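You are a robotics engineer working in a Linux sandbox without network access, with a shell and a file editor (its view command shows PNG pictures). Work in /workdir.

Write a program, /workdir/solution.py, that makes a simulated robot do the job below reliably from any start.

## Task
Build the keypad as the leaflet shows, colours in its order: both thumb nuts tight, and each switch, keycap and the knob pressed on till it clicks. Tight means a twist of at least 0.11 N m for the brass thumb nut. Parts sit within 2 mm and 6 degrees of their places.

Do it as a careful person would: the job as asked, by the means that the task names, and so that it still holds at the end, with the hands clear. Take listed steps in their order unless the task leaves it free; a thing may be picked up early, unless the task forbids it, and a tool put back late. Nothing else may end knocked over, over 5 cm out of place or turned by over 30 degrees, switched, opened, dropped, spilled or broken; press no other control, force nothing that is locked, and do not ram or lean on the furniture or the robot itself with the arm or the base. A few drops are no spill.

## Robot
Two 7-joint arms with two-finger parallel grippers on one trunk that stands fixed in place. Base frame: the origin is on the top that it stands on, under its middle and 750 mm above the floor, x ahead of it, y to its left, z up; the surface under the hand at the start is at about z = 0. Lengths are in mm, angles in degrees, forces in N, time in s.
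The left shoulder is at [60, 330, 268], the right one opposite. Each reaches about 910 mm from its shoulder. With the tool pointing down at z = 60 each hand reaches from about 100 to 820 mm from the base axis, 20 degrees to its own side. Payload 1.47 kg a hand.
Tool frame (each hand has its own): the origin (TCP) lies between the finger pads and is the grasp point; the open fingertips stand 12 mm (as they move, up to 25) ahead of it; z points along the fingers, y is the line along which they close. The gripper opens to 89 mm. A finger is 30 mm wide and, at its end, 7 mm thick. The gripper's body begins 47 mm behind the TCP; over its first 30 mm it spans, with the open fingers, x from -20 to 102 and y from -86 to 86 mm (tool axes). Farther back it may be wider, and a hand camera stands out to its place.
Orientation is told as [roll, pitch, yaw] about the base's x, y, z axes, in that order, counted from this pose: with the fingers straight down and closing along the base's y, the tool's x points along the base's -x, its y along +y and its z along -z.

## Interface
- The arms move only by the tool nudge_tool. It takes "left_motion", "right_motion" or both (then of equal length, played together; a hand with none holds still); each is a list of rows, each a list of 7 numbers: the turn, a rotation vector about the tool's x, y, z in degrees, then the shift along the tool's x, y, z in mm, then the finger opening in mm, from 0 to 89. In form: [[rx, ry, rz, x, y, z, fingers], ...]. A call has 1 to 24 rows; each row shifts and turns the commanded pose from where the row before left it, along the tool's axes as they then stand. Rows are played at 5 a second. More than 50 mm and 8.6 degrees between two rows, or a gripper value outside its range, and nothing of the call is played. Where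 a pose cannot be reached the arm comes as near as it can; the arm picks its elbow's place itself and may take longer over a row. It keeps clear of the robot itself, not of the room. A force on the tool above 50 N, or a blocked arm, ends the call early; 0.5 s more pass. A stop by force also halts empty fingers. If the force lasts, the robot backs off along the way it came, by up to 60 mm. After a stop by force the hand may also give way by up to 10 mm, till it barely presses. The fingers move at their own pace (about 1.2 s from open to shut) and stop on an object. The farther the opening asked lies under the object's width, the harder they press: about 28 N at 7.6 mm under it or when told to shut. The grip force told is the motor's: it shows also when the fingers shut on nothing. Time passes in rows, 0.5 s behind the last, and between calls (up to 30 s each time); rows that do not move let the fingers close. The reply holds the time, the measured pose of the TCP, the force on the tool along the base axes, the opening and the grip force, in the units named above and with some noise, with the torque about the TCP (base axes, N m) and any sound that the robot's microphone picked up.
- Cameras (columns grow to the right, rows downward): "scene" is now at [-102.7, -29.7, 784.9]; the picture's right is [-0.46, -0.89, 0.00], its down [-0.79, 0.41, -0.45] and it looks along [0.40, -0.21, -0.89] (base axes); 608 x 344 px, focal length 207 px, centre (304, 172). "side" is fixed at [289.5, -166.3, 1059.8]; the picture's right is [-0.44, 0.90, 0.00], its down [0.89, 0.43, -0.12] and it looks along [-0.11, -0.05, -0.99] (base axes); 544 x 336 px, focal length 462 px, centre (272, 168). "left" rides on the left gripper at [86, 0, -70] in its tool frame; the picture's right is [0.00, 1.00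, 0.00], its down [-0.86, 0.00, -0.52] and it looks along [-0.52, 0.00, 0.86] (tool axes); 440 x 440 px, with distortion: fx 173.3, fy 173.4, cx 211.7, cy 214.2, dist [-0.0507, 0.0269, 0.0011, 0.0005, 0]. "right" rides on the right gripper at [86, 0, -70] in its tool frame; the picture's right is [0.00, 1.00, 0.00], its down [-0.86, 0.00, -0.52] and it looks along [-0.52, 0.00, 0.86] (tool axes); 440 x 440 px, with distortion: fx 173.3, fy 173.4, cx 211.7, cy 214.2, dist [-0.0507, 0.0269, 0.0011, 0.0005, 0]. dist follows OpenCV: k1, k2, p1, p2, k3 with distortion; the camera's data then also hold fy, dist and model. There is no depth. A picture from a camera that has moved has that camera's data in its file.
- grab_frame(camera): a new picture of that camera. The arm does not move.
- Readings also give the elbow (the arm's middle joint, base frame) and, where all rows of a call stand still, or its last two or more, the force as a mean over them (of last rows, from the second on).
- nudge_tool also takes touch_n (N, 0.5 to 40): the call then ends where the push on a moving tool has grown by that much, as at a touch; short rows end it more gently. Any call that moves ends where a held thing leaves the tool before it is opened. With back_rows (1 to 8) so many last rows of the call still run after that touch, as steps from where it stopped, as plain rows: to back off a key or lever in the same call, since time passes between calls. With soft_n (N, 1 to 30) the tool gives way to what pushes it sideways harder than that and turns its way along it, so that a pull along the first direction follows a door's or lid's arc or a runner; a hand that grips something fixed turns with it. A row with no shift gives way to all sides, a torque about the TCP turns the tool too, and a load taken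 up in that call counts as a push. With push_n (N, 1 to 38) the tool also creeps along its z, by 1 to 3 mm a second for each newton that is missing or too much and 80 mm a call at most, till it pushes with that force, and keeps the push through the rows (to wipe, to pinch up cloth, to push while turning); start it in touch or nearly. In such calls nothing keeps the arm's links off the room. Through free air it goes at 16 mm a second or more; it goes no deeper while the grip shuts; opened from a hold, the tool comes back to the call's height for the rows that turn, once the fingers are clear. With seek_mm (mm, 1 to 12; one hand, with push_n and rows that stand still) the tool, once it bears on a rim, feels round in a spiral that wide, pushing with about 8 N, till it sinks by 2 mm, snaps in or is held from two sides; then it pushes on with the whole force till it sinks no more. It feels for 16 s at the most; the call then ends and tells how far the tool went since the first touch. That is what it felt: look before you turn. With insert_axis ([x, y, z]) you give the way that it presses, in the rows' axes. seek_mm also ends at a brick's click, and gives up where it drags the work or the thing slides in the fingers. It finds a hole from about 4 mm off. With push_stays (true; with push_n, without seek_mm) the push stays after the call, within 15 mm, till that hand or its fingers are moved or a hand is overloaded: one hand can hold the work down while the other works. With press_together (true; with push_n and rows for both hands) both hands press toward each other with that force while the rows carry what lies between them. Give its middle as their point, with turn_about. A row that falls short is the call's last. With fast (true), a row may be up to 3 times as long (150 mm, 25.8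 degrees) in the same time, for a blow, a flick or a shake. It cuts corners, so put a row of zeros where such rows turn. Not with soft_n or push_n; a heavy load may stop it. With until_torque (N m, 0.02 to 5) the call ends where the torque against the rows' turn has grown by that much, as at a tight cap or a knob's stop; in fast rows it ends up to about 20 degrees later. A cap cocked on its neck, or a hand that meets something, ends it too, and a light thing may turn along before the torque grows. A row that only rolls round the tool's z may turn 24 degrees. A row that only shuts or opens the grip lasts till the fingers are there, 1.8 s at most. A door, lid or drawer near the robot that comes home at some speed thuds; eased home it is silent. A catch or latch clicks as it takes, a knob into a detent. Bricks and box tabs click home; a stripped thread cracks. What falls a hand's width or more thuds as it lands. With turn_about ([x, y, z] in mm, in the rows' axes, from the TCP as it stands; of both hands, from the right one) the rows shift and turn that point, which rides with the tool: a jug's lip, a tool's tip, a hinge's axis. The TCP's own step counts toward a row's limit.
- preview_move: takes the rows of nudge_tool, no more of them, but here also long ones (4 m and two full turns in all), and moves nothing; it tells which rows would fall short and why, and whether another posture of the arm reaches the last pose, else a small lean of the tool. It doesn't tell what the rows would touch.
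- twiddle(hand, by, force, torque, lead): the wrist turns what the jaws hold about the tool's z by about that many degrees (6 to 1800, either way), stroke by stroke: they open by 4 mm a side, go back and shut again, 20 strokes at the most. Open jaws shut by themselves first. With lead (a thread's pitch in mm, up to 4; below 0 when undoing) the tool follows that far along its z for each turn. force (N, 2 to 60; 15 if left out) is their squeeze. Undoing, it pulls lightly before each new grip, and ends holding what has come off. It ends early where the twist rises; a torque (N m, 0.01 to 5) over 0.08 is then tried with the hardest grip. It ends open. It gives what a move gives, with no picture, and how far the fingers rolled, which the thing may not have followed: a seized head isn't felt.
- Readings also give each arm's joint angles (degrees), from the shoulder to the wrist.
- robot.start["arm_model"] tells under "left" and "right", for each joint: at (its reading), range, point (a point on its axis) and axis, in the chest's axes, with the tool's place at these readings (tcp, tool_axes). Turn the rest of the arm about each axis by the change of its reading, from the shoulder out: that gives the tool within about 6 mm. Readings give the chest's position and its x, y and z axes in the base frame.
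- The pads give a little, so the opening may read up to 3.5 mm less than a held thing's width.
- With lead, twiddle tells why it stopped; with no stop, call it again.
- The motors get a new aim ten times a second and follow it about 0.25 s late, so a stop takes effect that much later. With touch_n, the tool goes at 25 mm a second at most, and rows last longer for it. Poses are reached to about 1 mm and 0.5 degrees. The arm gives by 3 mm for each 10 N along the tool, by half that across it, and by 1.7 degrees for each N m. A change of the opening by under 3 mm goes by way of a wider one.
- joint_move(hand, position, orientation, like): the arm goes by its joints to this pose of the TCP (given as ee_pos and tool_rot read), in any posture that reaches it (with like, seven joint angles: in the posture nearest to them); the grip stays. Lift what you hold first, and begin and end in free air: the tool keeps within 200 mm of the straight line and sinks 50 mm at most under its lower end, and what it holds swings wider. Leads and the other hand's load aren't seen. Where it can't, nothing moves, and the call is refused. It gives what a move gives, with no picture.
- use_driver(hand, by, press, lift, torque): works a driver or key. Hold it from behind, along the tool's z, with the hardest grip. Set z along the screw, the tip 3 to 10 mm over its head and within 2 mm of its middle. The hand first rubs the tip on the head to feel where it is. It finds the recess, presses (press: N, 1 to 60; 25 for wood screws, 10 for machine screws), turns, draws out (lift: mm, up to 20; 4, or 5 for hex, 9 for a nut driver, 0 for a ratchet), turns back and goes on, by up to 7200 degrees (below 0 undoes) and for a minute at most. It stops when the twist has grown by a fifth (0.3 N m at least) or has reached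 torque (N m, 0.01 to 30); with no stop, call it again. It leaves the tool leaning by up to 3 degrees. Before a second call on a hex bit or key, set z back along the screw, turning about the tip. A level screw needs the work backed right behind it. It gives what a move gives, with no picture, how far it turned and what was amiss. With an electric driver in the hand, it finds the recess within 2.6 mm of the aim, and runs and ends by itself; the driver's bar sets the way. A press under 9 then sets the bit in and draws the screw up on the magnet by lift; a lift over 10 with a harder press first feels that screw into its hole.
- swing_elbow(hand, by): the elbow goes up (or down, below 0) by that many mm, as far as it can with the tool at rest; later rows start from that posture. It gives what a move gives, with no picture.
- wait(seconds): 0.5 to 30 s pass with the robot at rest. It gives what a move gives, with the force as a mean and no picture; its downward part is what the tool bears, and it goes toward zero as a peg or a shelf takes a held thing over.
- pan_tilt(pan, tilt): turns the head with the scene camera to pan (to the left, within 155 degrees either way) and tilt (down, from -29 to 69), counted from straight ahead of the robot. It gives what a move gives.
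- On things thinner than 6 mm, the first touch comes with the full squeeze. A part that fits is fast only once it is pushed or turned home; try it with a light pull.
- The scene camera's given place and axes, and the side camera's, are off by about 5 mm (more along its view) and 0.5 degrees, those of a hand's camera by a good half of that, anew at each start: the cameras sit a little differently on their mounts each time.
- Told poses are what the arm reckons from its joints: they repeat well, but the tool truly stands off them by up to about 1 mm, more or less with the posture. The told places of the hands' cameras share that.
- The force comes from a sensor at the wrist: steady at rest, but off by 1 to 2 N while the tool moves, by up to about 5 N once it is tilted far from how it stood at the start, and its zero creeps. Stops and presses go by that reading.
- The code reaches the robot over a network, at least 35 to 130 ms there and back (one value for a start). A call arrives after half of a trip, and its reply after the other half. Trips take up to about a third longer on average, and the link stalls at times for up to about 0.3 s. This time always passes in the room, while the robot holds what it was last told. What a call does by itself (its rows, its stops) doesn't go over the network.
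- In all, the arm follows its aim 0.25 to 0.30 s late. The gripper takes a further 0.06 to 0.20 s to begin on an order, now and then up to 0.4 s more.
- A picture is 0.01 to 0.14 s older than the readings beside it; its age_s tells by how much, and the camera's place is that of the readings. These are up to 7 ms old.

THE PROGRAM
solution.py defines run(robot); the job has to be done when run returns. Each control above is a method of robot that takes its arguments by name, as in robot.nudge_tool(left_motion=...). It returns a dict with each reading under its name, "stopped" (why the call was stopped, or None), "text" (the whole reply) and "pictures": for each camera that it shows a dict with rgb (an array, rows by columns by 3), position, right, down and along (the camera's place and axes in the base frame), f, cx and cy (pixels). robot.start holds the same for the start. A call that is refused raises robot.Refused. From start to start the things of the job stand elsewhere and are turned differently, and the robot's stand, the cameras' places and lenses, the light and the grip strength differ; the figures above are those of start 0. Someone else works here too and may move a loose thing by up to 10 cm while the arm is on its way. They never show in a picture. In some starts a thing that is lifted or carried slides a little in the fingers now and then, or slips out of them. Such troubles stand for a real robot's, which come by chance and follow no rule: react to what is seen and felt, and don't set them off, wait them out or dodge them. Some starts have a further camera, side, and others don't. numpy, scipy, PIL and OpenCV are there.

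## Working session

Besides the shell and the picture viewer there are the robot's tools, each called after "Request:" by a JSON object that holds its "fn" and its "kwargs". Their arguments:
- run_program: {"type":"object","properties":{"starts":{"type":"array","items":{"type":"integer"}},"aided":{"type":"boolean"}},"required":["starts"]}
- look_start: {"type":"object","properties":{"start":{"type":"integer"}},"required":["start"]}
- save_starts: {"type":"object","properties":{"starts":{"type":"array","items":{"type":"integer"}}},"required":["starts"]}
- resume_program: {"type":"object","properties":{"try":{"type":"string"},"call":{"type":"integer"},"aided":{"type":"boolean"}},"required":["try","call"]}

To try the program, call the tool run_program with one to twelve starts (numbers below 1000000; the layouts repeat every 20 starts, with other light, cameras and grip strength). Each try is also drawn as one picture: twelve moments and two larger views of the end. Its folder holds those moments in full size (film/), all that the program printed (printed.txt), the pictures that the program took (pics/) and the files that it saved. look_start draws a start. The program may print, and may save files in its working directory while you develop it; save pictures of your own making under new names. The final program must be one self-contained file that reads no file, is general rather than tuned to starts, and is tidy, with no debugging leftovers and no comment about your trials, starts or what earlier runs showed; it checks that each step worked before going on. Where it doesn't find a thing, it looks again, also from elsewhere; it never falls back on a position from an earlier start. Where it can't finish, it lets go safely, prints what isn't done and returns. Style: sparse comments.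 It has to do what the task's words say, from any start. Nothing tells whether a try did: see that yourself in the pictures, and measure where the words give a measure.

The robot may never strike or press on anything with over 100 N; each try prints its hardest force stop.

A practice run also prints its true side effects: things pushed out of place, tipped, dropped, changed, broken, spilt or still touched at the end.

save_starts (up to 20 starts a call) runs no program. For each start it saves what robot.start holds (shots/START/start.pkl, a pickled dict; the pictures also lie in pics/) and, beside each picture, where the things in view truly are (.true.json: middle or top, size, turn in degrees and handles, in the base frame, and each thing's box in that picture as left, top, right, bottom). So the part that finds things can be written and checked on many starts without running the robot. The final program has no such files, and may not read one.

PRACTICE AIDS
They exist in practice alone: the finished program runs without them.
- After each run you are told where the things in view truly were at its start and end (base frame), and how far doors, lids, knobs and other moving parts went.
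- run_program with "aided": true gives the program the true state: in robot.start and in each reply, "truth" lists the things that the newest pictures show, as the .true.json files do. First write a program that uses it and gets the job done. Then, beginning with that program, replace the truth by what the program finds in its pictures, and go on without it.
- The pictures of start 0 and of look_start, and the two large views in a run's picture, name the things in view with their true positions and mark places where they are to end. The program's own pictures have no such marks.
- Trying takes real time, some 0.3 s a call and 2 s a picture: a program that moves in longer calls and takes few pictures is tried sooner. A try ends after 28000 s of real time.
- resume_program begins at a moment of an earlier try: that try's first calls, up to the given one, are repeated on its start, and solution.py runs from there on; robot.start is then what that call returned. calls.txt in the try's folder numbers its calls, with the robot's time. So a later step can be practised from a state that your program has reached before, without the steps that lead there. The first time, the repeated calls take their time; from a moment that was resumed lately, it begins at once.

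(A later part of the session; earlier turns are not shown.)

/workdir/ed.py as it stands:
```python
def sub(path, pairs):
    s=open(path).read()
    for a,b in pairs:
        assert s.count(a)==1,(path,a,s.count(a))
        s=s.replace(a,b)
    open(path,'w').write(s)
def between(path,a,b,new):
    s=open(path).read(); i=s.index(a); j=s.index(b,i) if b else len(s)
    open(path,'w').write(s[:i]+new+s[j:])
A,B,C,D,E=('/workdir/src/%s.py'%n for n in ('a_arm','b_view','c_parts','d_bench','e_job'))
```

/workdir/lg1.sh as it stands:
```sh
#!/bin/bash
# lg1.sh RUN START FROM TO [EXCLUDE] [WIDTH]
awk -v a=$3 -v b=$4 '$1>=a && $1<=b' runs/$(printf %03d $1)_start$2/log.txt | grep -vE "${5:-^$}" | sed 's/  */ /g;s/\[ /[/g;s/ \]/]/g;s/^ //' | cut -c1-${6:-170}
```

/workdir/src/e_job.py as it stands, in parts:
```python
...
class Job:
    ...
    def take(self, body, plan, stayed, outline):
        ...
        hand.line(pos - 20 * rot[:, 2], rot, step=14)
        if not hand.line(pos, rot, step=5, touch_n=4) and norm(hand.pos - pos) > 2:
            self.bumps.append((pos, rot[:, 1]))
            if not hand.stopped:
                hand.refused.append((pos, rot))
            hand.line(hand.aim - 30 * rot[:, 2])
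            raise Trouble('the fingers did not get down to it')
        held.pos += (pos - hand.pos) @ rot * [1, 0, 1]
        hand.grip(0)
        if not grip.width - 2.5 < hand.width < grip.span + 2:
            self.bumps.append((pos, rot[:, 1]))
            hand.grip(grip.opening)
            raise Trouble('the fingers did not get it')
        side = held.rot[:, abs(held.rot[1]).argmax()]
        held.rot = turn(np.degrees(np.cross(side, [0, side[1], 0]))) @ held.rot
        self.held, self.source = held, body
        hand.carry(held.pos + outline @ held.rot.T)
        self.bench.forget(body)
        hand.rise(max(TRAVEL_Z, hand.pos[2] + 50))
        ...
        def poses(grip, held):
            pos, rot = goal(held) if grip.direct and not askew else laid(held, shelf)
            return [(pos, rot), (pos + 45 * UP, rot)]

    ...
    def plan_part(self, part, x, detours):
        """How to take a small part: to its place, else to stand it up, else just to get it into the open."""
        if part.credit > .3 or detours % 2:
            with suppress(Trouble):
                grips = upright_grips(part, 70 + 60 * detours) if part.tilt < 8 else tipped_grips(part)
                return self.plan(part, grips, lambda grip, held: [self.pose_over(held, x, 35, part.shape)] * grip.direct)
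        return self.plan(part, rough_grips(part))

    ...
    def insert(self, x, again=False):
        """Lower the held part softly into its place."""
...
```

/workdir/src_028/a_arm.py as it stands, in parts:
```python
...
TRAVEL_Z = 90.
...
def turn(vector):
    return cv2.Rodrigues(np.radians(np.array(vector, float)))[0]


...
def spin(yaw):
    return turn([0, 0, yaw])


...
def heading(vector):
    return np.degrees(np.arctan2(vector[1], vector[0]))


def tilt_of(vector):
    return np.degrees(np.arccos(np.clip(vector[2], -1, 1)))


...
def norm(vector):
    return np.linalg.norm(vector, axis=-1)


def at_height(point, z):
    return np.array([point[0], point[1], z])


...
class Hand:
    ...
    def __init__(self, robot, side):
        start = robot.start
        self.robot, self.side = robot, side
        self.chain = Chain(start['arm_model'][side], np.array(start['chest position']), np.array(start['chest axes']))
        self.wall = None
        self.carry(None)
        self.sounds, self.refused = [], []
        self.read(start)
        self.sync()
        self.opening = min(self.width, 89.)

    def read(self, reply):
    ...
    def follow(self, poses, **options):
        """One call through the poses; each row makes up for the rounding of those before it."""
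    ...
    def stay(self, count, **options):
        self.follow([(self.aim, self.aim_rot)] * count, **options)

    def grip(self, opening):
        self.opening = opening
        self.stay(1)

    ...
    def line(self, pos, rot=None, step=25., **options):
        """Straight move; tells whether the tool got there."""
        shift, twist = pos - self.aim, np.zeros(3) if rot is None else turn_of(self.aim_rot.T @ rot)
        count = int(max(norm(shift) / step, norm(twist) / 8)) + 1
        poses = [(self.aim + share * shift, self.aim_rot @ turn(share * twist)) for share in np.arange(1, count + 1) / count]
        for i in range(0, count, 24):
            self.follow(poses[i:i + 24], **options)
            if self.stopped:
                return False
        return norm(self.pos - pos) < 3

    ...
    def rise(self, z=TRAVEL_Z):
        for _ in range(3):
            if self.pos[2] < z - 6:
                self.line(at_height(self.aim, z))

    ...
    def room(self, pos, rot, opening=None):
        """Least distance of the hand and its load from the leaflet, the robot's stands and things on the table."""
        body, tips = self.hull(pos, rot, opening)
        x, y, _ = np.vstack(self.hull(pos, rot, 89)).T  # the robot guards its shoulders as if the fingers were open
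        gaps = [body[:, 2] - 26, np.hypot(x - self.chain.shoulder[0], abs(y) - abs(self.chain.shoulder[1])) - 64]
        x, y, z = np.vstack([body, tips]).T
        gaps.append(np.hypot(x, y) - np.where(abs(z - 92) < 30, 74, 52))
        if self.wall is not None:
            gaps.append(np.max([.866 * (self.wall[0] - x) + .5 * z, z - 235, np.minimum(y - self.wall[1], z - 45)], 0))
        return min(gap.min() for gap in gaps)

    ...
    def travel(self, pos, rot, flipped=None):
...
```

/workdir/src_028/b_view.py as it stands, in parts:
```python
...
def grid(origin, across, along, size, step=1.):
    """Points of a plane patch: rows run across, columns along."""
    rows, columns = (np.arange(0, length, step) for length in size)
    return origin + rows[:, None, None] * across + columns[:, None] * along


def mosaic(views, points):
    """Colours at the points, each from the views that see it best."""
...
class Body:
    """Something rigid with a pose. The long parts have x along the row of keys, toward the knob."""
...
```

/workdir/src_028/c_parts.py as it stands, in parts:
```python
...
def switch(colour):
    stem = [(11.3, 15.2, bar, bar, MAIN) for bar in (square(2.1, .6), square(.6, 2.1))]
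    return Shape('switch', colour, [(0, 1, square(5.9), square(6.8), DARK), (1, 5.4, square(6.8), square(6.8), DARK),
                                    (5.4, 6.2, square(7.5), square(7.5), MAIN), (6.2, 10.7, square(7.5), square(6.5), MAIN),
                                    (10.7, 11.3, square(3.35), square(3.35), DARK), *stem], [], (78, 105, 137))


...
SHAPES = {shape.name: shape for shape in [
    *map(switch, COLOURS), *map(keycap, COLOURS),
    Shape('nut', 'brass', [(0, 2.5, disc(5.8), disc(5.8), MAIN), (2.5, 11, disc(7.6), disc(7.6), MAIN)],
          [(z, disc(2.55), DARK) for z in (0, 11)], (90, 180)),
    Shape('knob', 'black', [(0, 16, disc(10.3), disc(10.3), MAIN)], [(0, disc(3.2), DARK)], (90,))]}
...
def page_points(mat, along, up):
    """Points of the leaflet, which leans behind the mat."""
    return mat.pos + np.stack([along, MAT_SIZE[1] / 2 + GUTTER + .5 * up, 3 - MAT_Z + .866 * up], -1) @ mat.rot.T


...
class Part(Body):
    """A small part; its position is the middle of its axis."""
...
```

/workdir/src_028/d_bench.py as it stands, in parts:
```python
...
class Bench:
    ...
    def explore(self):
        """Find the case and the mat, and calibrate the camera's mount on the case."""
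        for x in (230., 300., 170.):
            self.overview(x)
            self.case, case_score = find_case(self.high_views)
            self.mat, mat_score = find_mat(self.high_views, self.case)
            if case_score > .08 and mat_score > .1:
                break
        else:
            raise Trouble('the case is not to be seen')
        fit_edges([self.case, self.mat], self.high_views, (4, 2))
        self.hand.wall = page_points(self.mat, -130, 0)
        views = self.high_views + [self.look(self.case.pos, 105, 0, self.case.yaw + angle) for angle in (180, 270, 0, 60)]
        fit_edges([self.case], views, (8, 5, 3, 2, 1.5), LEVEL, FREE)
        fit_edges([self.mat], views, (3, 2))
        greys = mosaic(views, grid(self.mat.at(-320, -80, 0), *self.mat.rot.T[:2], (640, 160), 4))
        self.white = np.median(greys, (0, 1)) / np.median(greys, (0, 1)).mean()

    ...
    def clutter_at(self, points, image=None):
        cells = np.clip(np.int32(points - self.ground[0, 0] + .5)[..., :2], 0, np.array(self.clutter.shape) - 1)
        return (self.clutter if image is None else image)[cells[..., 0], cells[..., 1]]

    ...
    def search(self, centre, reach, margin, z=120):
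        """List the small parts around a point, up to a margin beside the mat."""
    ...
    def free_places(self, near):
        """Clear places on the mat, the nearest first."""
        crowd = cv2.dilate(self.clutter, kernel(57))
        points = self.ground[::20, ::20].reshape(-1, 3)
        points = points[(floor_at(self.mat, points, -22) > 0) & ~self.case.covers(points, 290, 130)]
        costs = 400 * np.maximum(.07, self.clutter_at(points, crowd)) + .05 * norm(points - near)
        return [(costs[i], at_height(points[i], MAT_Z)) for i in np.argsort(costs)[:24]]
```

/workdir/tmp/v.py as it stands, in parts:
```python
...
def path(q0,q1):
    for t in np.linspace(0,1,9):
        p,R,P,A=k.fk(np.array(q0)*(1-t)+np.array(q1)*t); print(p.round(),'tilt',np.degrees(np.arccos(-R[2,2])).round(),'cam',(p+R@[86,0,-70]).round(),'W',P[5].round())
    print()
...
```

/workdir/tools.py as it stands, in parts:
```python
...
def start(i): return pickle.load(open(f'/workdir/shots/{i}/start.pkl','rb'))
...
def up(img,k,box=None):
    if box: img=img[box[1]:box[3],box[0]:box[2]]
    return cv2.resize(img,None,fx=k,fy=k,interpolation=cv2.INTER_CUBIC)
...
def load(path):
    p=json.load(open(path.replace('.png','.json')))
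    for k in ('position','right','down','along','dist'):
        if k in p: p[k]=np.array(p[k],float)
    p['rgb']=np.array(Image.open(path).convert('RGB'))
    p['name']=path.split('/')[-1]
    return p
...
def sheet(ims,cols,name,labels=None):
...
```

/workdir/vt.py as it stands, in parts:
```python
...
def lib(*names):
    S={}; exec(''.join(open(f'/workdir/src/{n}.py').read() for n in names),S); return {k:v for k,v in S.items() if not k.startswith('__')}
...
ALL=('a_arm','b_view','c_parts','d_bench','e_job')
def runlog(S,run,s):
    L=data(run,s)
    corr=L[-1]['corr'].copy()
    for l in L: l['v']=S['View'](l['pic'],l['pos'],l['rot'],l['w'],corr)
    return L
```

```bash
cd /workdir && awk '$2>908 && $2<925' runs/028_start77/calls.txt; grep -l arm_model exp/*.py; grep -h "push 12 6" runs/028_*/log.txt | wc -l; grep -hE "push_n': 12.*heard" runs/028_*/log.txt | sed 's/.*heard/heard/' | sort | uniq -c; grep -E "explore|keypad" runs/028_start77/log.txt | sed -n '1p;$p' | cut -c1-200; python3 - <<'E'
import re,glob,numpy as np
for f in sorted(glob.glob('/workdir/runs/028_*/log.txt')):
    L=open(f).read().split('\n'); 
    for i,l in enumerate(L):
        if re.search(r"push 4 5",l) and 'heard' in L[i+1] and 'push 12' in L[i+2]:
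            g=lambda s:[np.array(x.split(),float) for x in re.findall(r'\[([^\]]*)\]',s)]
            a,b=g(l),g(L[i+2]); c=g(L[i+3]) if 'push 1 4' in L[i+3] else g(L[i+4])
            k=[m for m in L[:i] if ' keypad ' in m][-1].split()[-1]
            print(f[-10:-8],k[0],'F4',a[1][:2],'d12',(b[0]-a[0]).round(1),'F12',b[1],'d1',(c[0]-b[0]).round(1)[:2],'POP' if 'pop' in L[i+1] else '')
E
```

```text
568 908.6 s joint_move
569 908.7 s grab_frame
570 909.8 s joint_move
571 909.9 s grab_frame
572 911.3 s nudge_tool
573 912.9 s nudge_tool
574 914.0 s nudge_tool
575 915.0 s nudge_tool
576 916.4 s nudge_tool
577 917.2 s nudge_tool
578 918.8 s nudge_tool
579 920.6 s nudge_tool
580 922.1 s nudge_tool
581 922.9 s nudge_tool
582 924.3 s nudge_tool
exp/base.py
exp/e3.py
60
     39 heard: snap
      3 heard: snap, pop
  25 #20 explore 1.74 [ 292.91 -335.18   22.8 ] -90.15 0.87 [ 250.93 -334.81    6.  ] [-0.52  0.15 -1.23 -0.65  0.11  0.17] 8
 910 #571 keypad [ 290.65 -335.62   30.6 ] -89.91 0.98 False
61 T F4 [0.4 0.1] d12 [ 0.5  0.1 -1.1] F12 [-0.7 -1.1 11.2] d1 [-0.7  0. ] 
61 T F4 [-0.2  0. ] d12 [ 0.5  0.2 -1.2] F12 [-1.3 -0.7 11.8] d1 [-1.3 -0.9] 
61 T F4 [-1.  -0.5] d12 [ 0.1 -0.1 -1.3] F12 [-1.2 -1.  10.9] d1 [-1.5 -0.1] 
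61 T F4 [-0.4  0.7] d12 [ 0.5  0.3 -1.2] F12 [-0.7  0.8 11.1] d1 [-1.  -0.5] 
61 T F4 [-0.7  1. ] d12 [ 0.5  0.1 -1.5] F12 [-1.2  0.7 11.6] d1 [-1.4 -0.7] 
61 T F4 [-1.1  0.1] d12 [ 0.5  0.2 -1.4] F12 [-2.2  0.3 14.2] d1 [-2.1 -0.3] 
63 F F4 [ 1. -1.] d12 [ 0.7 -0.7 -1.8] F12 [ 1.4 -1.2 10.3] d1 [-0.9 -2.3] POP
64 T F4 [-0.4 -0.4] d12 [ 0.3 -0.3 -1.2] F12 [-0.6 -0.2 11.6] d1 [-1.5  0.2] 
64 T F4 [-0.7 -0.6] d12 [ 0.4  0.  -1.2] F12 [ 0.3 -2.2 10.8] d1 [-0.3 -0.7] 
64 T F4 [-0.2 -0.5] d12 [ 0.4  0.2 -1.2] F12 [ 0.6 -0.9 11.2] d1 [-0.4 -0.7] 
64 T F4 [-1.  -0.1] d12 [ 0.3  0.1 -1. ] F12 [-0.7 -0.7 11.3] d1 [-1.  -0.5] 
64 T F4 [-0.5  0.2] d12 [-0.1  0.2 -1.2] F12 [-1.4 -0.9 14.7] d1 [-1.1 -0.2] 
64 T F4 [-0.5  0.1] d12 [ 0.3  0.5 -1.1] F12 [-1.2 -0.8 14.6] d1 [-1.3 -0.6] 
67 T F4 [-0.8 -0.8] d12 [ 0.1 -0.2 -1.2] F12 [-0.4 -1.8 11.4] d1 [-0.3 -0.8] 
67 T F4 [-0.9 -0.8] d12 [ 0.   0.  -1.3] F12 [-0.9 -1.  11.3] d1 [-0.9 -0.4] 
67 T F4 [-0.8 -0.8] d12 [ 0.  -0.1 -1.1] F12 [-0.7 -0.8 10.9] d1 [-1.8 -0.5] 
67 T F4 [-1.1 -0.8] d12 [ 0.  -0.2 -1.3] F12 [-1.4 -0.9 10.9] d1 [-1.1 -0.4] 
67 T F4 [-1.2 -0.4] d12 [-0.1 -0.2 -1.2] F12 [-2.6 -0.3 15.2] d1 [-2.1 -0.4] 
67 T F4 [-0.8 -0.4] d12 [-0.1  0.  -1.3] F12 [-0.9  0.4 11. ] d1 [-0.9  0. ] 
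68 T F4 [-0.5  1.8] d12 [ 0.2  0.4 -1.4] F12 [-1.   0.2 11.7] d1 [-1.  -0.1] 
73 T F4 [ 0.8 -0.9] d12 [ 0.2 -0.6 -1. ] F12 [-0.6 -1.8 13.9] d1 [-1. -1.] 
73 T F4 [-0.2 -1. ] d12 [-0.3 -0.2 -1.2] F12 [ 0.  -1.  11.9] d1 [ 0.  -1.1] 
73 T F4 [-0.1 -0.8] d12 [-0.4  0.  -1.6] F12 [-1.  -0.6 12.4] d1 [-0.9 -0.9] 
73 T F4 [-0.4 -0.8] d12 [ 0.3  0.2 -1.3] F12 [-0.8 -0.9 13.1] d1 [-0.7 -1. ] 
73 T F4 [-1.1 -0.9] d12 [ 0.2 -0.2 -1.2] F12 [-0.7 -2.2 10.6] d1 [-0.7 -1.1] 
73 T F4 [ 0.3 -0.9] d12 [ 0.5 -0.3 -1.1] F12 [-1.5 -0.3 13.8] d1 [-1.5 -0.3] 
74 T F4 [0.4 0.4] d12 [ 0.2  0.5 -1. ] F12 [-0.6 -0.9 10.6] d1 [-0.8 -0.9] 
74 T F4 [-0.4 -0.9] d12 [ 0.3  0.2 -1.3] F12 [ 0.8 -2.  10.4] d1 [-0.7 -0.7] 
74 T F4 [-0.6 -0.6] d12 [ 0.3  0.1 -1.5] F12 [ 0.6 -2.  10.6] d1 [-0.4 -0.6] 
74 F F4 [0.6 0. ] d12 [ 1.   0.  -1.5] F12 [-1.5 -1.8 13. ] d1 [-1.8 -0.3] POP
75 T F4 [-0.1  0.1] d12 [-0.1  0.3 -1.4] F12 [-0.4 -0.4 11.4] d1 [-0.3 -0.2] 
75 T F4 [-0.6  0. ] d12 [ 0.3  0.3 -1.3] F12 [-0.8 -0.4 12.1] d1 [-1.1 -0.8] 
75 F F4 [-1.2 -0.6] d12 [-0.1 -0.5 -1.3] F12 [-1.4 -0.1 11.3] d1 [-2.3 -1.6] 
75 F F4 [-1.4 -0.6] d12 [-0.4 -0.1 -1.2] F12 [-2.1 -1.  12.1] d1 [-1.9 -1.3] 
75 F F4 [-0.4 -0.1] d12 [-0.1 -0.2 -1.5] F12 [-1.1  0.7 10.9] d1 [-2.3 -1.1] 
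77 F F4 [-0.9 -0.6] d12 [-0.2 -0.4 -1.6] F12 [-1.3 -0.8 10.6] d1 [-2.  -0.2] POP
79 F F4 [-0.5 -1.2] d12 [-0.3  0.2 -1.1] F12 [ 0.6 -0.7  9.8] d1 [-1.7 -1.5] 
79 T F4 [-1.2  0. ] d12 [-0.3 -0.4 -1.3] F12 [-0.8  0.1 11.1] d1 [-1.3 -0.6] 
79 T F4 [-0.1 -2. ] d12 [ 0.2 -0.4 -1.5] F12 [-1.7 -2.3 11.3] d1 [-1.7 -1. ] 
79 T F4 [ 0.2 -0.4] d12 [ 0.6  0.1 -1.3] F12 [-0.8 -0.3 10.1] d1 [-1.3 -0.3] 
79 T F4 [-1.2 -1.3] d12 [-0.2 -0.7 -1.3] F12 [-0.8 -1.7 10.8] d1 [-1.5 -1. ] 
79 T F4 [-0.7  0.3] d12 [ 0.3 -0.1 -1.5] F12 [-1.6 -0.8 13.7] d1 [-1.7 -0.7] 
```

Request:
{"fn": "save_starts", "kwargs": {"starts": [77]}}

```text
shots/77: start.pkl, pics/000_scene.true.json, pics/000_right.true.json, pics/000_left.true.json, pics/000_side.true.json
```

```bash
cd /workdir && python3 - <<'E'
import pickle
st=pickle.load(open('shots/77/start.pkl','rb'))
open('exp/m77.py','w').write('\nMODEL = '+repr({k:st[k] for k in ('arm_model','chest position','chest axes')})+'''
class Re:
    def __init__(s, robot):
        s.r = robot; s.Refused = robot.Refused; s.start = {**MODEL, **robot.start}; s.F = np.zeros(3); s.T = s.F; s.heard = ''; s.truth = []
    def __getattr__(s, k):
        def call(**kw):
            r = getattr(s.r, k)(**kw)
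            if k == 'grab_frame': s.truth = r.get('truth', [])
            else: s.F = np.array(r['right_wrist_force']); s.T = np.array(r['right_torque']); s.heard = ' '.join(l[6:] for l in r['text'].split('\\n') if l.startswith('heard')); s.text = r['text']
            return r
        return call
np.set_printoptions(suppress=True, precision=2, linewidth=200)
''')
E
cat > exp/p1.py <<'E'
def run(robot):
    R = Re(robot); h = Hand(R, 'right'); h.opening = 0
    def log(t): print(t, h.pos, R.F - F0, (R.T - T0) * 100, R.heard)
    def go(pos, rot=None, n=2):
        rot = h.aim_rot if rot is None else rot
        h.follow([(pos, rot)] * (n + 1))
    rot = h.rot; p0 = np.array([291., -275.8, 78.])
    h.line(p0, step=8); h.stay(3); F0, T0 = R.F, R.T; print(h.joints, F0, T0)
    for z in (75, 74, 73.3, 72.6, 72, 71.4, 70.8, 70.2, 69.6, 69):
        go(at_height(p0, z)); log(z)
        if 'pop' in h.sounds: break
    go(at_height(p0, 72)); log('72')
    for i in range(1, 12):
        if 'pop' in h.sounds: break
        go(at_height(p0, 72) + [.4 * i, 0, 0]); log('x+%.1f' % (.4 * i))
    h.line(at_height(h.aim, 82), step=3); log('up'); h.grip(27); h.line(at_height(p0, 66.2), step=5); h.grip(0); h.stay(2); log('grip %.1f' % h.width)
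    h.sounds.clear()
    for a in (2, 4, 6, 8, 10, 13, 16):
        go(h.aim, spin(a) @ rot); log('twist %d %.1f' % (a, h.width))
        if h.sounds: break
    go(h.aim, rot); log('back')
    for d in (.6, 1.2, 1.8, 2.4, 3):
        if h.sounds: break
        go(at_height(p0, 66.2) + [d, 0, 0]); log('side %.1f' % d)
    go(at_height(p0, 66.2)); log('back')
    h.grip(27); h.line(at_height(p0, 82), step=8); h.grip(0)
    for z in (76, 75, 74, 73.3, 72.6, 72, 71.4, 70.8, 70.2):
        go(at_height(p0, z) - [.25 * max(0, 75 - z), 0, 0]); log(z)
E
./build.sh src/a_arm.py exp/m77.py exp/p1.py
```

```text
(no output)
```

Request:
{"fn": "resume_program", "kwargs": {"try": "028_start77", "call": 576, "aided": true}}

```text
start 77: the program ran to its end; ended at 974 s after 55 calls; force stops 0; side effects: none; picture: runs/030_start77/film.png
truly, at the start (base frame, mm): circuit board middle [157.0, -82.0, 15.0], turned -90.0 degrees; switch plate middle [199.0, -460.0, 19.0], turned -90.0 degrees; brass thumb nut middle [300.0, -56.0, 12.0], turned 133.0 degrees; brass thumb nut middle [258.0, -570.0, 12.0], turned 177.0 degrees; green key switch middle [303.0, -590.0, 14.0], turned 135.0 degrees; green keycap middle [266.0, -192.0, 12.0], turned -83.0 degrees; red key switch middle [175.0, -273.0, 14.0], turned 14.0 degrees; red keycap middle [235.0, -318.0, 12.0], turned 155.0 degrees; yellow key switch middle [198.0, -589.0, 14.0], turned -120.0 degrees; yellow keycap middle [255.0, -110.0, 12.0], turned -32.0 degrees; blue key switch middle [224.0, -216.0, 14.0], turned -113.0 degrees; blue keycap middle [319.0, -506.0, 12.0], turned -63.0 degrees; white key switch middle [217.0, -7.0, 14.0], turned 53.0 degrees; white keycap middle [268.0,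 -482.0, 12.0], turned 10.0 degrees; purple key switch middle [254.0, -602.0, 14.0], turned 57.0 degrees; purple keycap middle [220.0, -137.0, 12.0], turned -174.0 degrees
truly, at the end (base frame, mm): circuit board middle [291.0, -335.0, 34.0], turned -90.0 degrees; switch plate middle [291.0, -335.0, 28.0], turned -90.0 degrees; brass thumb nut middle [292.0, -428.0, 36.0], turned 12.0 degrees; brass thumb nut middle [292.0, -242.0, 36.0], turned 180.0 degrees; green key switch middle [207.0, -390.0, 14.0], turned 20.0 degrees; green keycap middle [291.0, -270.0, 37.0], turned 0.0 degrees; red key switch middle [291.0, -305.0, 37.0], turned 143.0 degrees; red keycap middle [235.0, -318.0, 12.0], turned 155.0 degrees; yellow key switch middle [291.0, -327.0, 35.0], turned 0.0 degrees; yellow keycap middle [255.0, -110.0, 12.0], turned -32.0 degrees; blue key switch middle [249.0, -355.0, 13.0], turned -130.0 degrees; blue keycap middle [323.0, -514.0, 12.0], turned -20.0 degrees; white key switch middle [338.0, -353.0, 10.0], turned 90.0 degrees; white keycap middle [267.0, -482.0, 12.0], turned 8.0 degrees; purple key switch middle [303.0, -508.0, 14.0], turned -33.0 degrees; purple keycap middle [220.0, -137.0, 12.0], turned -174.0 degrees
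1  0.2 -0.1] [-2. -2. -2.] 
70.2 [ 290.3 -275.2   70. ] [-0.1  0.1  0.1] [-1. -1. -1.] 
69.6 [ 290.4 -275.2   70.1] [-0.2  0.1  0.2] [ 0. -2. -2.] 
69 [ 290.6 -275.4   68.9] [0.  0.3 0.1] [-4.  0. -1.] 
72 [ 290.6 -275.7   72.4] [-0.3  0.1 -0.3] [-1. -6. -2.] 
x+0.4 [ 291.2 -276.1   72.2] [-0.3  0.2 -0.1] [-5. -5. -1.] 
x+0.8 [ 291.8 -275.5   72.1] [-0.2  0.3 -0.3] [-5. -4. -2.] 
x+1.2 [ 291.8 -275.5   72.1] [-0.2  0.2 -0.4] [-3. -3. -2.] 
x+1.6 [ 292.7 -276.    72.1] [-0.1  0.1 -0.2] [-2. -1. -1.] 
x+2.0 [ 292.7 -276.    72.1] [-0.1  0.2 -0.2] [-2. -2. -1.] 
x+2.4 [ 293.3 -275.2   71.9] [0.  0.2 0. ] [-3. -1. -3.] 
x+2.8 [ 294.1 -276.    72.1] [-0.3  0.3  0. ] [-4. -5. -2.] 
x+3.2 [ 294.  -276.    72.1] [-0.3  0.2  0. ] [-3. -5. -2.] 
x+3.6 [ 294.1 -276.    72.1] [-0.3  0.3  0. ] [-3. -5. -2.] 
x+4.0 [ 295.2 -275.9   71.9] [ 0.   0.2 -0.2] [-3. -1.  0.] 
x+4.4 [ 295.2 -275.9   71.9] [ 0.   0.1 -0.1] [-1.  0. -1.] 
up [ 295.1 -275.8   82.4] [-0.2 -0.1 -0.1] [ 2. -4. -1.] 
grip 14.7 [ 290.4 -275.8   65.8] [-0.1  0.   0.2] [ 0. -3. -1.] 
twist 2 14.7 [ 290.5 -275.8   65.8] [-0.3 -0.1  0.1] [ 2. -6.  0.] 
twist 4 14.7 [ 290.5 -275.9   65.8] [-0.3  0.1  0.3] [-1. -6. -2.] 
twist 6 14.7 [ 290.5 -275.9   65.8] [-0.1 -0.1  0.1] [ 1. -3. -1.] 
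twist 8 14.7 [ 290.5 -275.9   65.8] [-0.2  0.1  0. ] [-2. -3.  0.] 
twist 10 14.7 [ 290.5 -275.9   65.8] [-0.3  0.3  0.1] [-5. -4. -1.] 
twist 13 14.7 [ 290.5 -275.9   65.8] [-0.4  0.2 -0.1] [-2. -5. -2.] 
twist 16 14.7 [ 290.6 -276.    65.8] [-0.2  0.2  0.2] [-3. -3. -1.] 
back [ 290.5 -276.1   65.8] [-0.2  0.2  0.1] [-3. -5. -2.] 
side 0.6 [ 292.  -275.9   66. ] [-0.2  0.1  0.3] [ 0. -4. -1.] 
side 1.2 [ 292.  -275.9   66. ] [-0.2  0.1  0.2] [-1. -4. -1.] 
side 1.8 [ 292.  -275.9   66. ] [-0.2  0.1  0.2] [ 0. -3. -1.] 
side 2.4 [ 293.3 -275.6   65.9] [-0.1  0.1  0.2] [-1. -3. -2.] 
side 3.0 [ 293.3 -275.6   65.9] [-0.3  0.2  0.2] [-2. -6. -1.] 
back [ 290.9 -276.    66.1] [-0.2  0.1  0. ] [-1. -4. -2.] 
76 [ 291.1 -275.8   76.1] [-0.3  0.3 -0.1] [-3. -5. -1.] 
75 [ 291.1 -275.8   75.1] [-0.2  0.   0.1] [ 2. -4.  0.] 
74 [ 291.1 -275.8   74. ] [-0.4  0.4 -0.2] [-5. -6. -1.] 
73.3 [ 290.  -275.4   73.1] [-0.1  0.2 -0.1] [-3. -1. -1.] 
72.6 [ 290.1 -275.4   73.1] [0.  0.4 0.1] [-6.  0. -1.] 
72 [ 290.2 -275.4   72. ] [-0.3  0.4  0. ] [-4. -4. -1.] 
71.4 [ 290.3 -275.4   72. ] [-0.3  0.2  0.1] [-2. -4. -1.] 
70.8 [ 289.5 -276.    70.9] [-0.2  0.2  0. ] [-2. -3.  0.] 
70.2 [ 289.6 -276.    69.9] [-0.2  0.4 -0.1] [-4. -4. -2.]
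```

```bash
cd /workdir; python3 - <<'E'
import re,glob,collections
C=collections.Counter()
for f in sorted(glob.glob('/workdir/runs/02[2-5]_*/log.txt')):
    L=open(f).read().split('\n'); 
    for i,l in enumerate(L):
        if re.search(r"push_n': 1[25].*heard",l):
            k=[m for m in L[:i] if ' keypad ' in m]; t=[m for m in L[:i] if '==' in m]
            if k and 'cap' in t[-1]: C[f[14:17],k[-1].split()[-1],l.split('heard:')[1]]+=1
for k in sorted(C): print(k,C[k])
E
./lg1.sh 28 72 595 680 'glide|REFUSED' 170; ./lg1.sh 28 68 980 1320 'glide|REFUSED' 150;  cat > t47.py <<'E'
from vt import *
S=lib(*ALL); L=runlog(S,28,72)
ims=[l['pic']['rgb'] for l in L if 600<l['clock']<645]
L=runlog(S,28,68); ims=ims[:1]+ims[-3:]+[l['pic']['rgb'] for l in L if 1270<l['clock']<1296][-2:]
sheet(ims,3,'a')
E
python3 t47.py
```

```text
('022', 'True', ' snap') 12
('024', 'True', ' snap') 18
('025', 'False', ' snap') 2
('025', 'True', ' snap') 22
596 #392 confirm True green keycap [182.62 34.47 12.] tilt 0 m 0.81 e 0.34 err [0.62 0.47 0.] 1.2 0
601 #396 took 17.7
608 #400 * joint_move {} [293.6, -213.1, 93.4] [0.3, 0.1, -1.4] heard: thud | stopped : the held thing left the tool
608 #400 TROUBLE the green keycap: it slipped in the fingers
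608 #400 recover 0.0 [293.6 -213.1 93.4]
611 #403 stray [355.99 -146.44 12.] [362.0, -143.0, 9.0]
634 #418 fold False
640 #422 inspect 4.87 green keycap 3 green keycap [362.47 -142.71 7.12] tilt 103 m 0.68 e 0.35 err [0.47 0.29 -1.88] 0.6 103
640 #422 TROUBLE the green keycap: the arm cannot get there
672 #441 inspect 5.44 green keycap 3 green keycap [362.48 -142.65 7.49] tilt 102 m 0.7 e 0.38 err [0.48 0.35 -1.51] -1.7 103
672 #441 TROUBLE the green keycap: the arm cannot get there
982 #685 confirm True red keycap [252.68 -527.07 12.] tilt 0 m 0.8 e 0.36 err [-0.32 -0.07 0.] 0.9 0
988 #689 took 17.6
989 #690 * nudge_tool {} [245.1, -477.7, 89.1] [0.4, 0.6, 0.2] stopped in row 4 : the held thing left the tool
989 #690 TROUBLE the red keycap: it slipped in the fingers
989 #690 recover 0.0 [245.1 -477.7 89.1]
992 #693 stray [277.56 -527.92 12.74] [87.0, -468.0, 6.0]
995 #697 inspect 0.29 red keycap 1 None [277.56 -527.92 11.]
1006 #707 search 2.08 [277.56 -527.92 11.] 130 130 157 white keycap -0.02 77 11, purple keycap 0.77 175 -118, wooden block 0.13 199 -217, white keycap
1046 #748 search 10.5 [250.94 -384.32 6.] 600 130 120 177 red keycap 0.32 90 -466, purple keycap 0.75 175 -118, wooden block 0.52 198 -300, wooden blo
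1082 #772 TROUBLE the red keycap: the camera cannot get there
1127 #815 search 11.77 [250.94 -384.32 6.] 600 130 120 201 white keycap -0.03 77 11, red keycap 0.25 90 -466, purple keycap 0.77 174 -118, wooden bloc
1162 #834 inspect 6.27 red keycap 3 red keycap [86.53 -467.55 5.34] tilt 180 m 0.65 e 0.58 err [-0.47 0.45 -0.66] 0.4 180
1162 #834 plan 0.18 [0. -0. 25.66] open 30 direct False flip True yaw -181.64
1171 #838 confirm True red keycap [86.66 -467.44 4.79] tilt 176 m 0.73 e 0.58 err [-0.34 0.56 -1.21] 0.2 180
1176 #842 took 17.9
1176 #842 set down
1186 #846 * nudge_tool {'touch_n': 3} [211.2, -359.6, 36.8] [-0.2, 0.5, 1.0] stopped in row 4 : touch
1186 #846 release [211.2 -359.6 36.8] [-0.2 0.5 1.] [200.08 -340.45 23.69] 99.4
1215 #869 inspect 4.3 red keycap 3 red keycap [201.89 -343.01 14.22] tilt 102 m 0.65 e 0.35 err [-0.11 -0.01 -0.78] 1.5 103
1215 #869 plan 0.07 [6. -0. 22.1] open 30 direct False flip True yaw -56.73
1220 #872 confirm True red keycap [201.9 -343.26 13.37] tilt 102 m 0.71 e 0.35 err [-0.1 -0.26 -1.63] -0.4 103
1226 #876 took 17.9
1226 #876 set down
1233 #879 * nudge_tool {'touch_n': 3} [210.9, -279.2, 37.8] [-0.3, 0.8, 0.6] stopped in row 4 : touch
1233 #879 release [210.9 -279.2 37.8] [-0.3 0.8 0.6] [199.74 -260.02 31.88] 54.15
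1242 #885 inspect 0.61 red keycap 1 None [199.74 -260.02 11.]
1263 #901 search 2.44 [199.74 -260.02 11.] 130 130 219 white keycap -0.03 77 11, purple keycap 0.77 174 -118, wooden block 0.67 198 -550, wooden block
1283 #918 inspect 4.07 red keycap 3 red keycap [190.27 -243.74 11.37] tilt 180 m 0.64 e 0.33 err [-0.73 0.26 -0.63] -0.1 180
1283 #918 plan 0.18 [6. 0. 23.32] open 30 direct False flip True yaw -149.09
1292 #921 confirm True red keycap [190.28 -243.83 11.33] tilt 179 m 0.66 e 0.33 err [-0.72 0.17 -0.67] 0.0 180
1294 #923 * nudge_tool {'touch_n': 4} [195.3, -239.7, 44.7] [-1.2, -0.9, 1.9] stopped in row 4 : touch
1295 #924 TROUBLE the red keycap: the fingers did not get down to it
1319 #944 inspect 4.02 red keycap 3 red keycap [190.61 -243.86 11.35] tilt 180 m 0.64 e 0.34 err [-0.39 0.14 -0.65] 0.1 180
1319 #944 end
```

View /workdir/tmp/a.png

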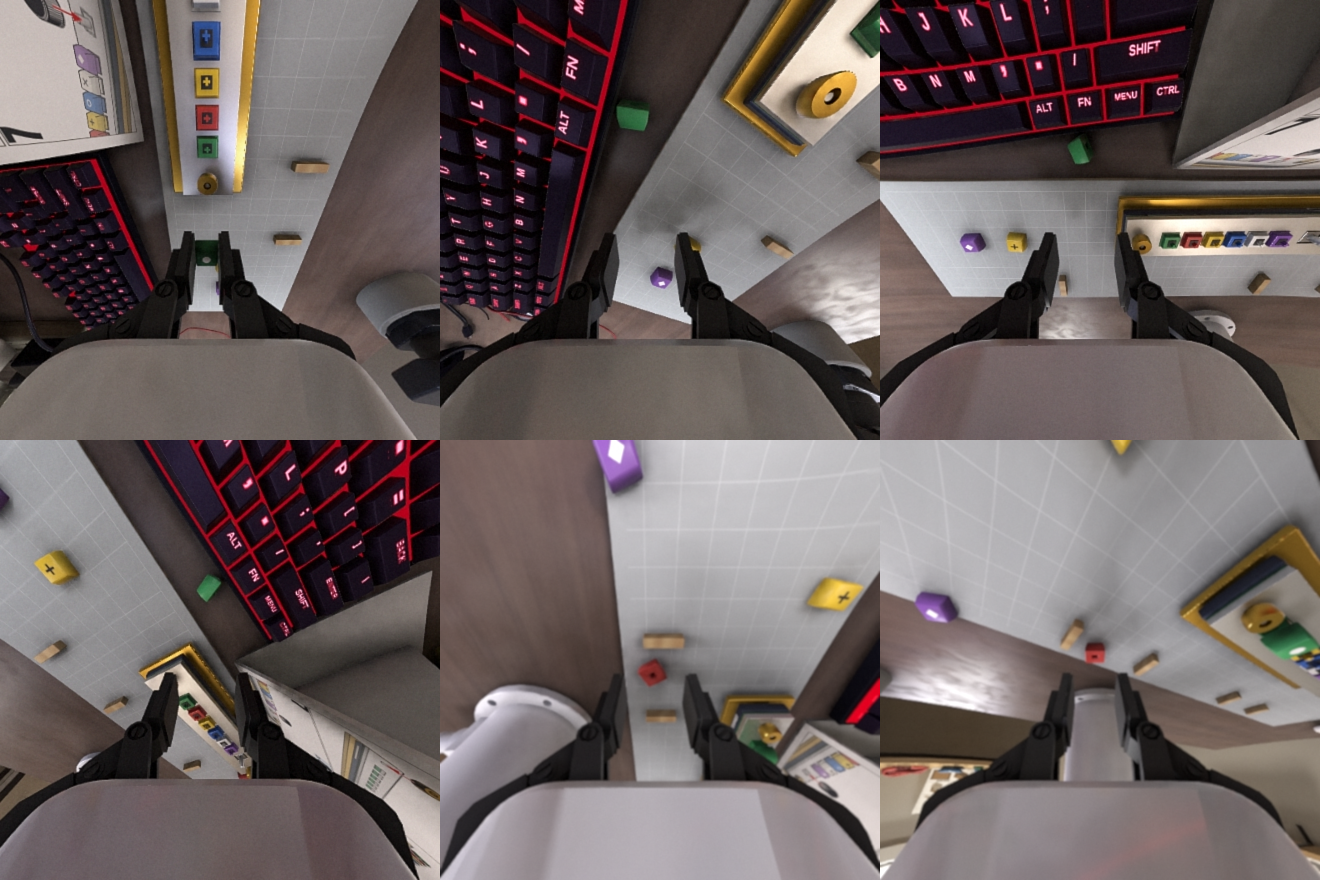

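```bash
cd /workdir && ./lg1.sh 28 75 575 640 'search|inspect' 130 | head -32; echo; ./lg1.sh 28 77 550 612 'search|inspect' 130 | head -14; echo; ./lg1.sh 28 77 1385 1402 'search' 150;  echo; ./lg1.sh 28 78 28 115 'search' 170
```

```text
586 #392 fold False
601 #400 plan 0.04 [6. -0. 22.12] open 27.0 direct False flip False yaw -29.82
611 #401 glide False [129.72 151.68 71.32] [145.9 141.9 90.1]
613 #402 glide False [129.72 151.68 71.32] [137.7 147.2 90.8]
615 #403 glide False [129.72 151.68 71.32] [183.7 149. 91.]
617 #405 glide False [129.72 151.68 71.32] [171.2 150.1 86.7]
620 #407 glide False [129.72 151.68 71.32] [156.4 150.9 128.3]
621 #408 REFUSED joint_move [130. 152. 71.] it found no way ther
622 #409 glide False [129.72 151.68 71.32] [173.3 150.9 97.5]
623 #410 REFUSED joint_move [130. 152. 71.] it found no way ther
624 #411 glide False [129.72 151.68 71.32] [176.4 151.8 94.]
624 #411 REFUSED joint_move [153. 152. 93.] it found no way ther
625 #412 glide False [153.06 151.74 92.66] [176.4 151.8 94.]
628 #415 REFUSED joint_move [130. 152. 71.] it found no way ther
629 #416 glide False [129.72 151.68 71.32] [158.3 151.7 131.6]
629 #416 REFUSED joint_move [144. 152. 111.] it found no way ther
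630 #417 glide False [144.01 151.69 111.46] [158.3 151.6 131.4]
630 #417 REFUSED joint_move [151. 152. 131.] it found no way ther
631 #418 glide False [151.15 151.64 131.43] [158.3 151.6 131.4]
632 #419 REFUSED joint_move [151. 152. 131.] it found no way ther
633 #420 glide False [151.15 151.64 131.43] [157.1 151.2 133.1]
633 #420 TROUBLE the red switch: no free way for the arm

553 #343 took 13.1
557 #344 glide True [231.5 -205.82 94.9] [231.4 -205.5 94.9]
558 #345 glide True [291.5 -205.58 94.9] [291.2 -205.1 94.9]
560 #348 slide 0.0 0.1
560 #348 keypad [290.71 -335.97 30.6] -89.73 0.9 True
562 #349 hold err [-0.79 0.53 -0.3] 0
565 #350 * nudge_tool {'push_n': 6, 'soft_n': 1} [291.0, -275.9, 58.4] [-0.1, -2.1, 8.0] heard: snap
565 #350 push 6 12 [291. -275.9 58.4] [-0.1 -2.1 8.] 25.54
566 #351 push 1 3 [290.9 -276. 58.4] [1.1 1.5 -0.4] 25.55
566 #351 release [290.9 -276. 58.4] [1.1 1.5 -0.4] [291. -269.96 33.15] 0.58
569 #354 == the red switch
573 #358 plan 0.19 [6. 0. 24.95] open 26.0 direct True flip True yaw -166.0
575 #359 glide False [168.82 -274.45 83.55] [249.7 -230.1 89.4]
578 #360 glide True [209.26 -252.28 96.48] [209.4 -252.4 96.6]

1393 #919 inspect 3.72 green keycap 3 None [280. -61. 11.]
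1400 #920 REFUSED nudge_tool 0 row 1 steps farther 
1400 #920 TROUBLE the green keycap: row 1 steps farther than a row can; nothing moved

34 #22 glide True [319.34 -485.27 100.] [319.7 -485.2 100.6]
34 #23 leaflet 0.18 ('green', 'red', 'yellow', 'blue', 'white', 'purple')
34 #23 == the circuit board
42 #24 glide False [138.89 -31.93 90.] [137.1 -32.1 86.9]
53 #31 measure 0.85 [181.79 -106. 16.47] 2.97 24.23 [0.86 0.6 0.87 0.38] ([182.0, -103.0, 24.0], 3.0, 23)
53 #31 plan 0.12 [58.9 -0.1 26.21] open 26 direct True flip True yaw 3.02
65 #33 fold True
73 #39 sight [293.14 -284.93 23.26] -90.04 0.97 True
75 #40 glide False [239.56 -79.42 83.53] [291. -484. 86.7]
80 #43 refit True [181.69 -106. 16.32] 2.94 23.94 0.85 ([182.0, -103.0, 24.0], 3.0, 23)
86 #47 TROUBLE the circuit board: the fingers did not get it
94 #54 measure 0.85 [179.19 -103.24 25.79] -6.05 35.52 [0.21 0.14 0.23 0.14] ([185.0, -92.0, 22.0], -16.0, 13)
100 #55 glide True [364.48 -577. 260.] [364.7 -577.2 260.8]
113 #68 measure 0.88 [185.08 -93.93 14.5] -16.29 13.76 [0.57 0.9 0.58 0.89] ([185.0, -92.0, 22.0], -16.0, 13)
113 #68 end
```

```bash
cd /workdir && cat > /tmp/e2.py <<'E'
import sys; sys.path.insert(0,'/workdir')
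from ed import *
sub(A,[("        self.wall = None\n","        self.wall, self.free_to = None, 0\n"),
("""            gaps.append(np.max([.866 * (self.wall[0] - x) + .5 * z, z - 235, np.minimum(y - self.wall[1], z - 45)], 0))
""","""            beside = np.minimum(y - self.wall[1], np.maximum(z - 45, self.free_to - x))
            gaps.append(np.max([.866 * (self.wall[0] - x) + .5 * z, z - 235, beside], 0))
"""),
("""            self.follow(poses[i:i + 24], **options)
            if self.stopped:
                return False
""","""            self.follow(poses[i:i + 24], **options)
            if self.stopped or norm(self.pos - poses[i:i + 24][-1][0]) > 6:
                return False
""")])
sub(D,[("""        costs = 400 * np.maximum(.07, self.clutter_at(points, crowd)) + .05 * norm(points - near)
""","""        cramped = np.maximum(0, 250 - norm((points - self.hand.chain.shoulder)[:, :2]))
        costs = 400 * np.maximum(.07, self.clutter_at(points, crowd)) + .05 * norm(points - near) + .15 * cramped
"""),
('"""Clear places on the mat, the nearest first."""','"""Clear places on the mat, those first that are near and leave the arm room to tilt the hand."""'),
("page_points(self.mat, -130, 0)","page_points(self.mat, -115, 0)")])
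sub(E,[("""        if part.credit > .3 or detours % 2:
""","""        self.hand.free_to = part.pos[0] + 6  # beside the leaflet, the table is known to be clear as far as the part lies
        if part.credit > .3 or detours % 2:
"""),
("""        hand.grip(0)
        for force in (12, 15):
""","""        if shape.kind == 'keycap' and not hand.flipped:
            # Only with the wrist folded over does the arm press without dragging sideways, which would unlatch the switch.
            hand.rise()
            hand.travel(at_height(pos, TRAVEL_Z), rot, True)
        hand.grip(0)
        for force in (12, 15):
""")])
E
python3 /tmp/e2.py; cat > t48.py <<'E'
from vt import *
S=lib(*ALL); globals().update(S)
ims=[]
for s in (72,77,73):
    L=runlog(S,28,s); yc=[t for t in L[3]['truth']+L[2]['truth']+L[1]['truth'] if t['name']=='switch plate'][0]['centre'][1]+125
    mat=Body([250.9,yc,6],spin(-90)); V=[l['v'] for l in L[:9]]
    pg=grid(page_points(mat,-160,0),mat.rot@[0,.5,.866],mat.rot[:,0],(100,140),.5)
    im=mosaic(V,pg).clip(0,255).astype(np.uint8).copy(); 
    for a in (-130,-115,-100): im[:,int((a+160)*2)]=(0,255,0)
    ims.append(up(im,1))
sheet(ims,3,'a')
import pickle
class R: start=dict(pickle.load(open('shots/77/start.pkl','rb')),text='')
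L=runlog(S,28,72); job=Job(R); b=job.bench; h=job.hand
b.mat=Body([250.9,-285,6],spin(-90)); b.case=Body([292,-285,22.8],spin(-90)); b.keypad=Body([292,-285,30.6],spin(-90)); h.wall=page_points(b.mat,-115,0); print(h.wall)
for p in ([362,-143],[355,-160],[350,-100],[345,-200],[365,-60]):
  for yaw in (0,45,113):
    part=Part(SHAPES['green keycap'],np.r_[p,9.],spin(yaw)@turn([0,103,0])); part.match=part.edge=.8
    try: (g,held),f=job.plan_part(part,-66,0); print(p,yaw,held.pos.round(),round(heading(g.rot[:,1])-90),round(tilt_of(-g.rot[:,2])),g.opening,f)
    except Trouble as e: print(p,yaw,e)
E
python3 t48.py
```

```text
[ 344.9 -170.     3. ]
[362, -143] 0 [-12.   0.  23.] 0 0 38 False
[362, -143] 45 [-12.   0.  23.] 0 0 38 False
[362, -143] 113 [-12.   0.  23.] 0 0 38 False
[355, -160] 0 the arm cannot get there
[355, -160] 45 the arm cannot get there
[355, -160] 113 the arm cannot get there
[350, -100] 0 [15. -0. 22.] -180 9 38 False
[350, -100] 45 [15. -0. 22.] -180 9 38 False
[350, -100] 113 [15. -0. 22.] -180 9 38 False
[345, -200] 0 [-12.   0.  28.] 0 9 38 True
[345, -200] 45 [-12.   0.  28.] 0 9 38 True
[345, -200] 113 [-12.   0.  28.] 0 9 38 True
[365, -60] 0 [12. -0. 22.] -180 0 38 False
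[365, -60] 45 [12. -0. 22.] -180 0 38 False
[365, -60] 113 [12. -0. 22.] -180 0 38 False
```

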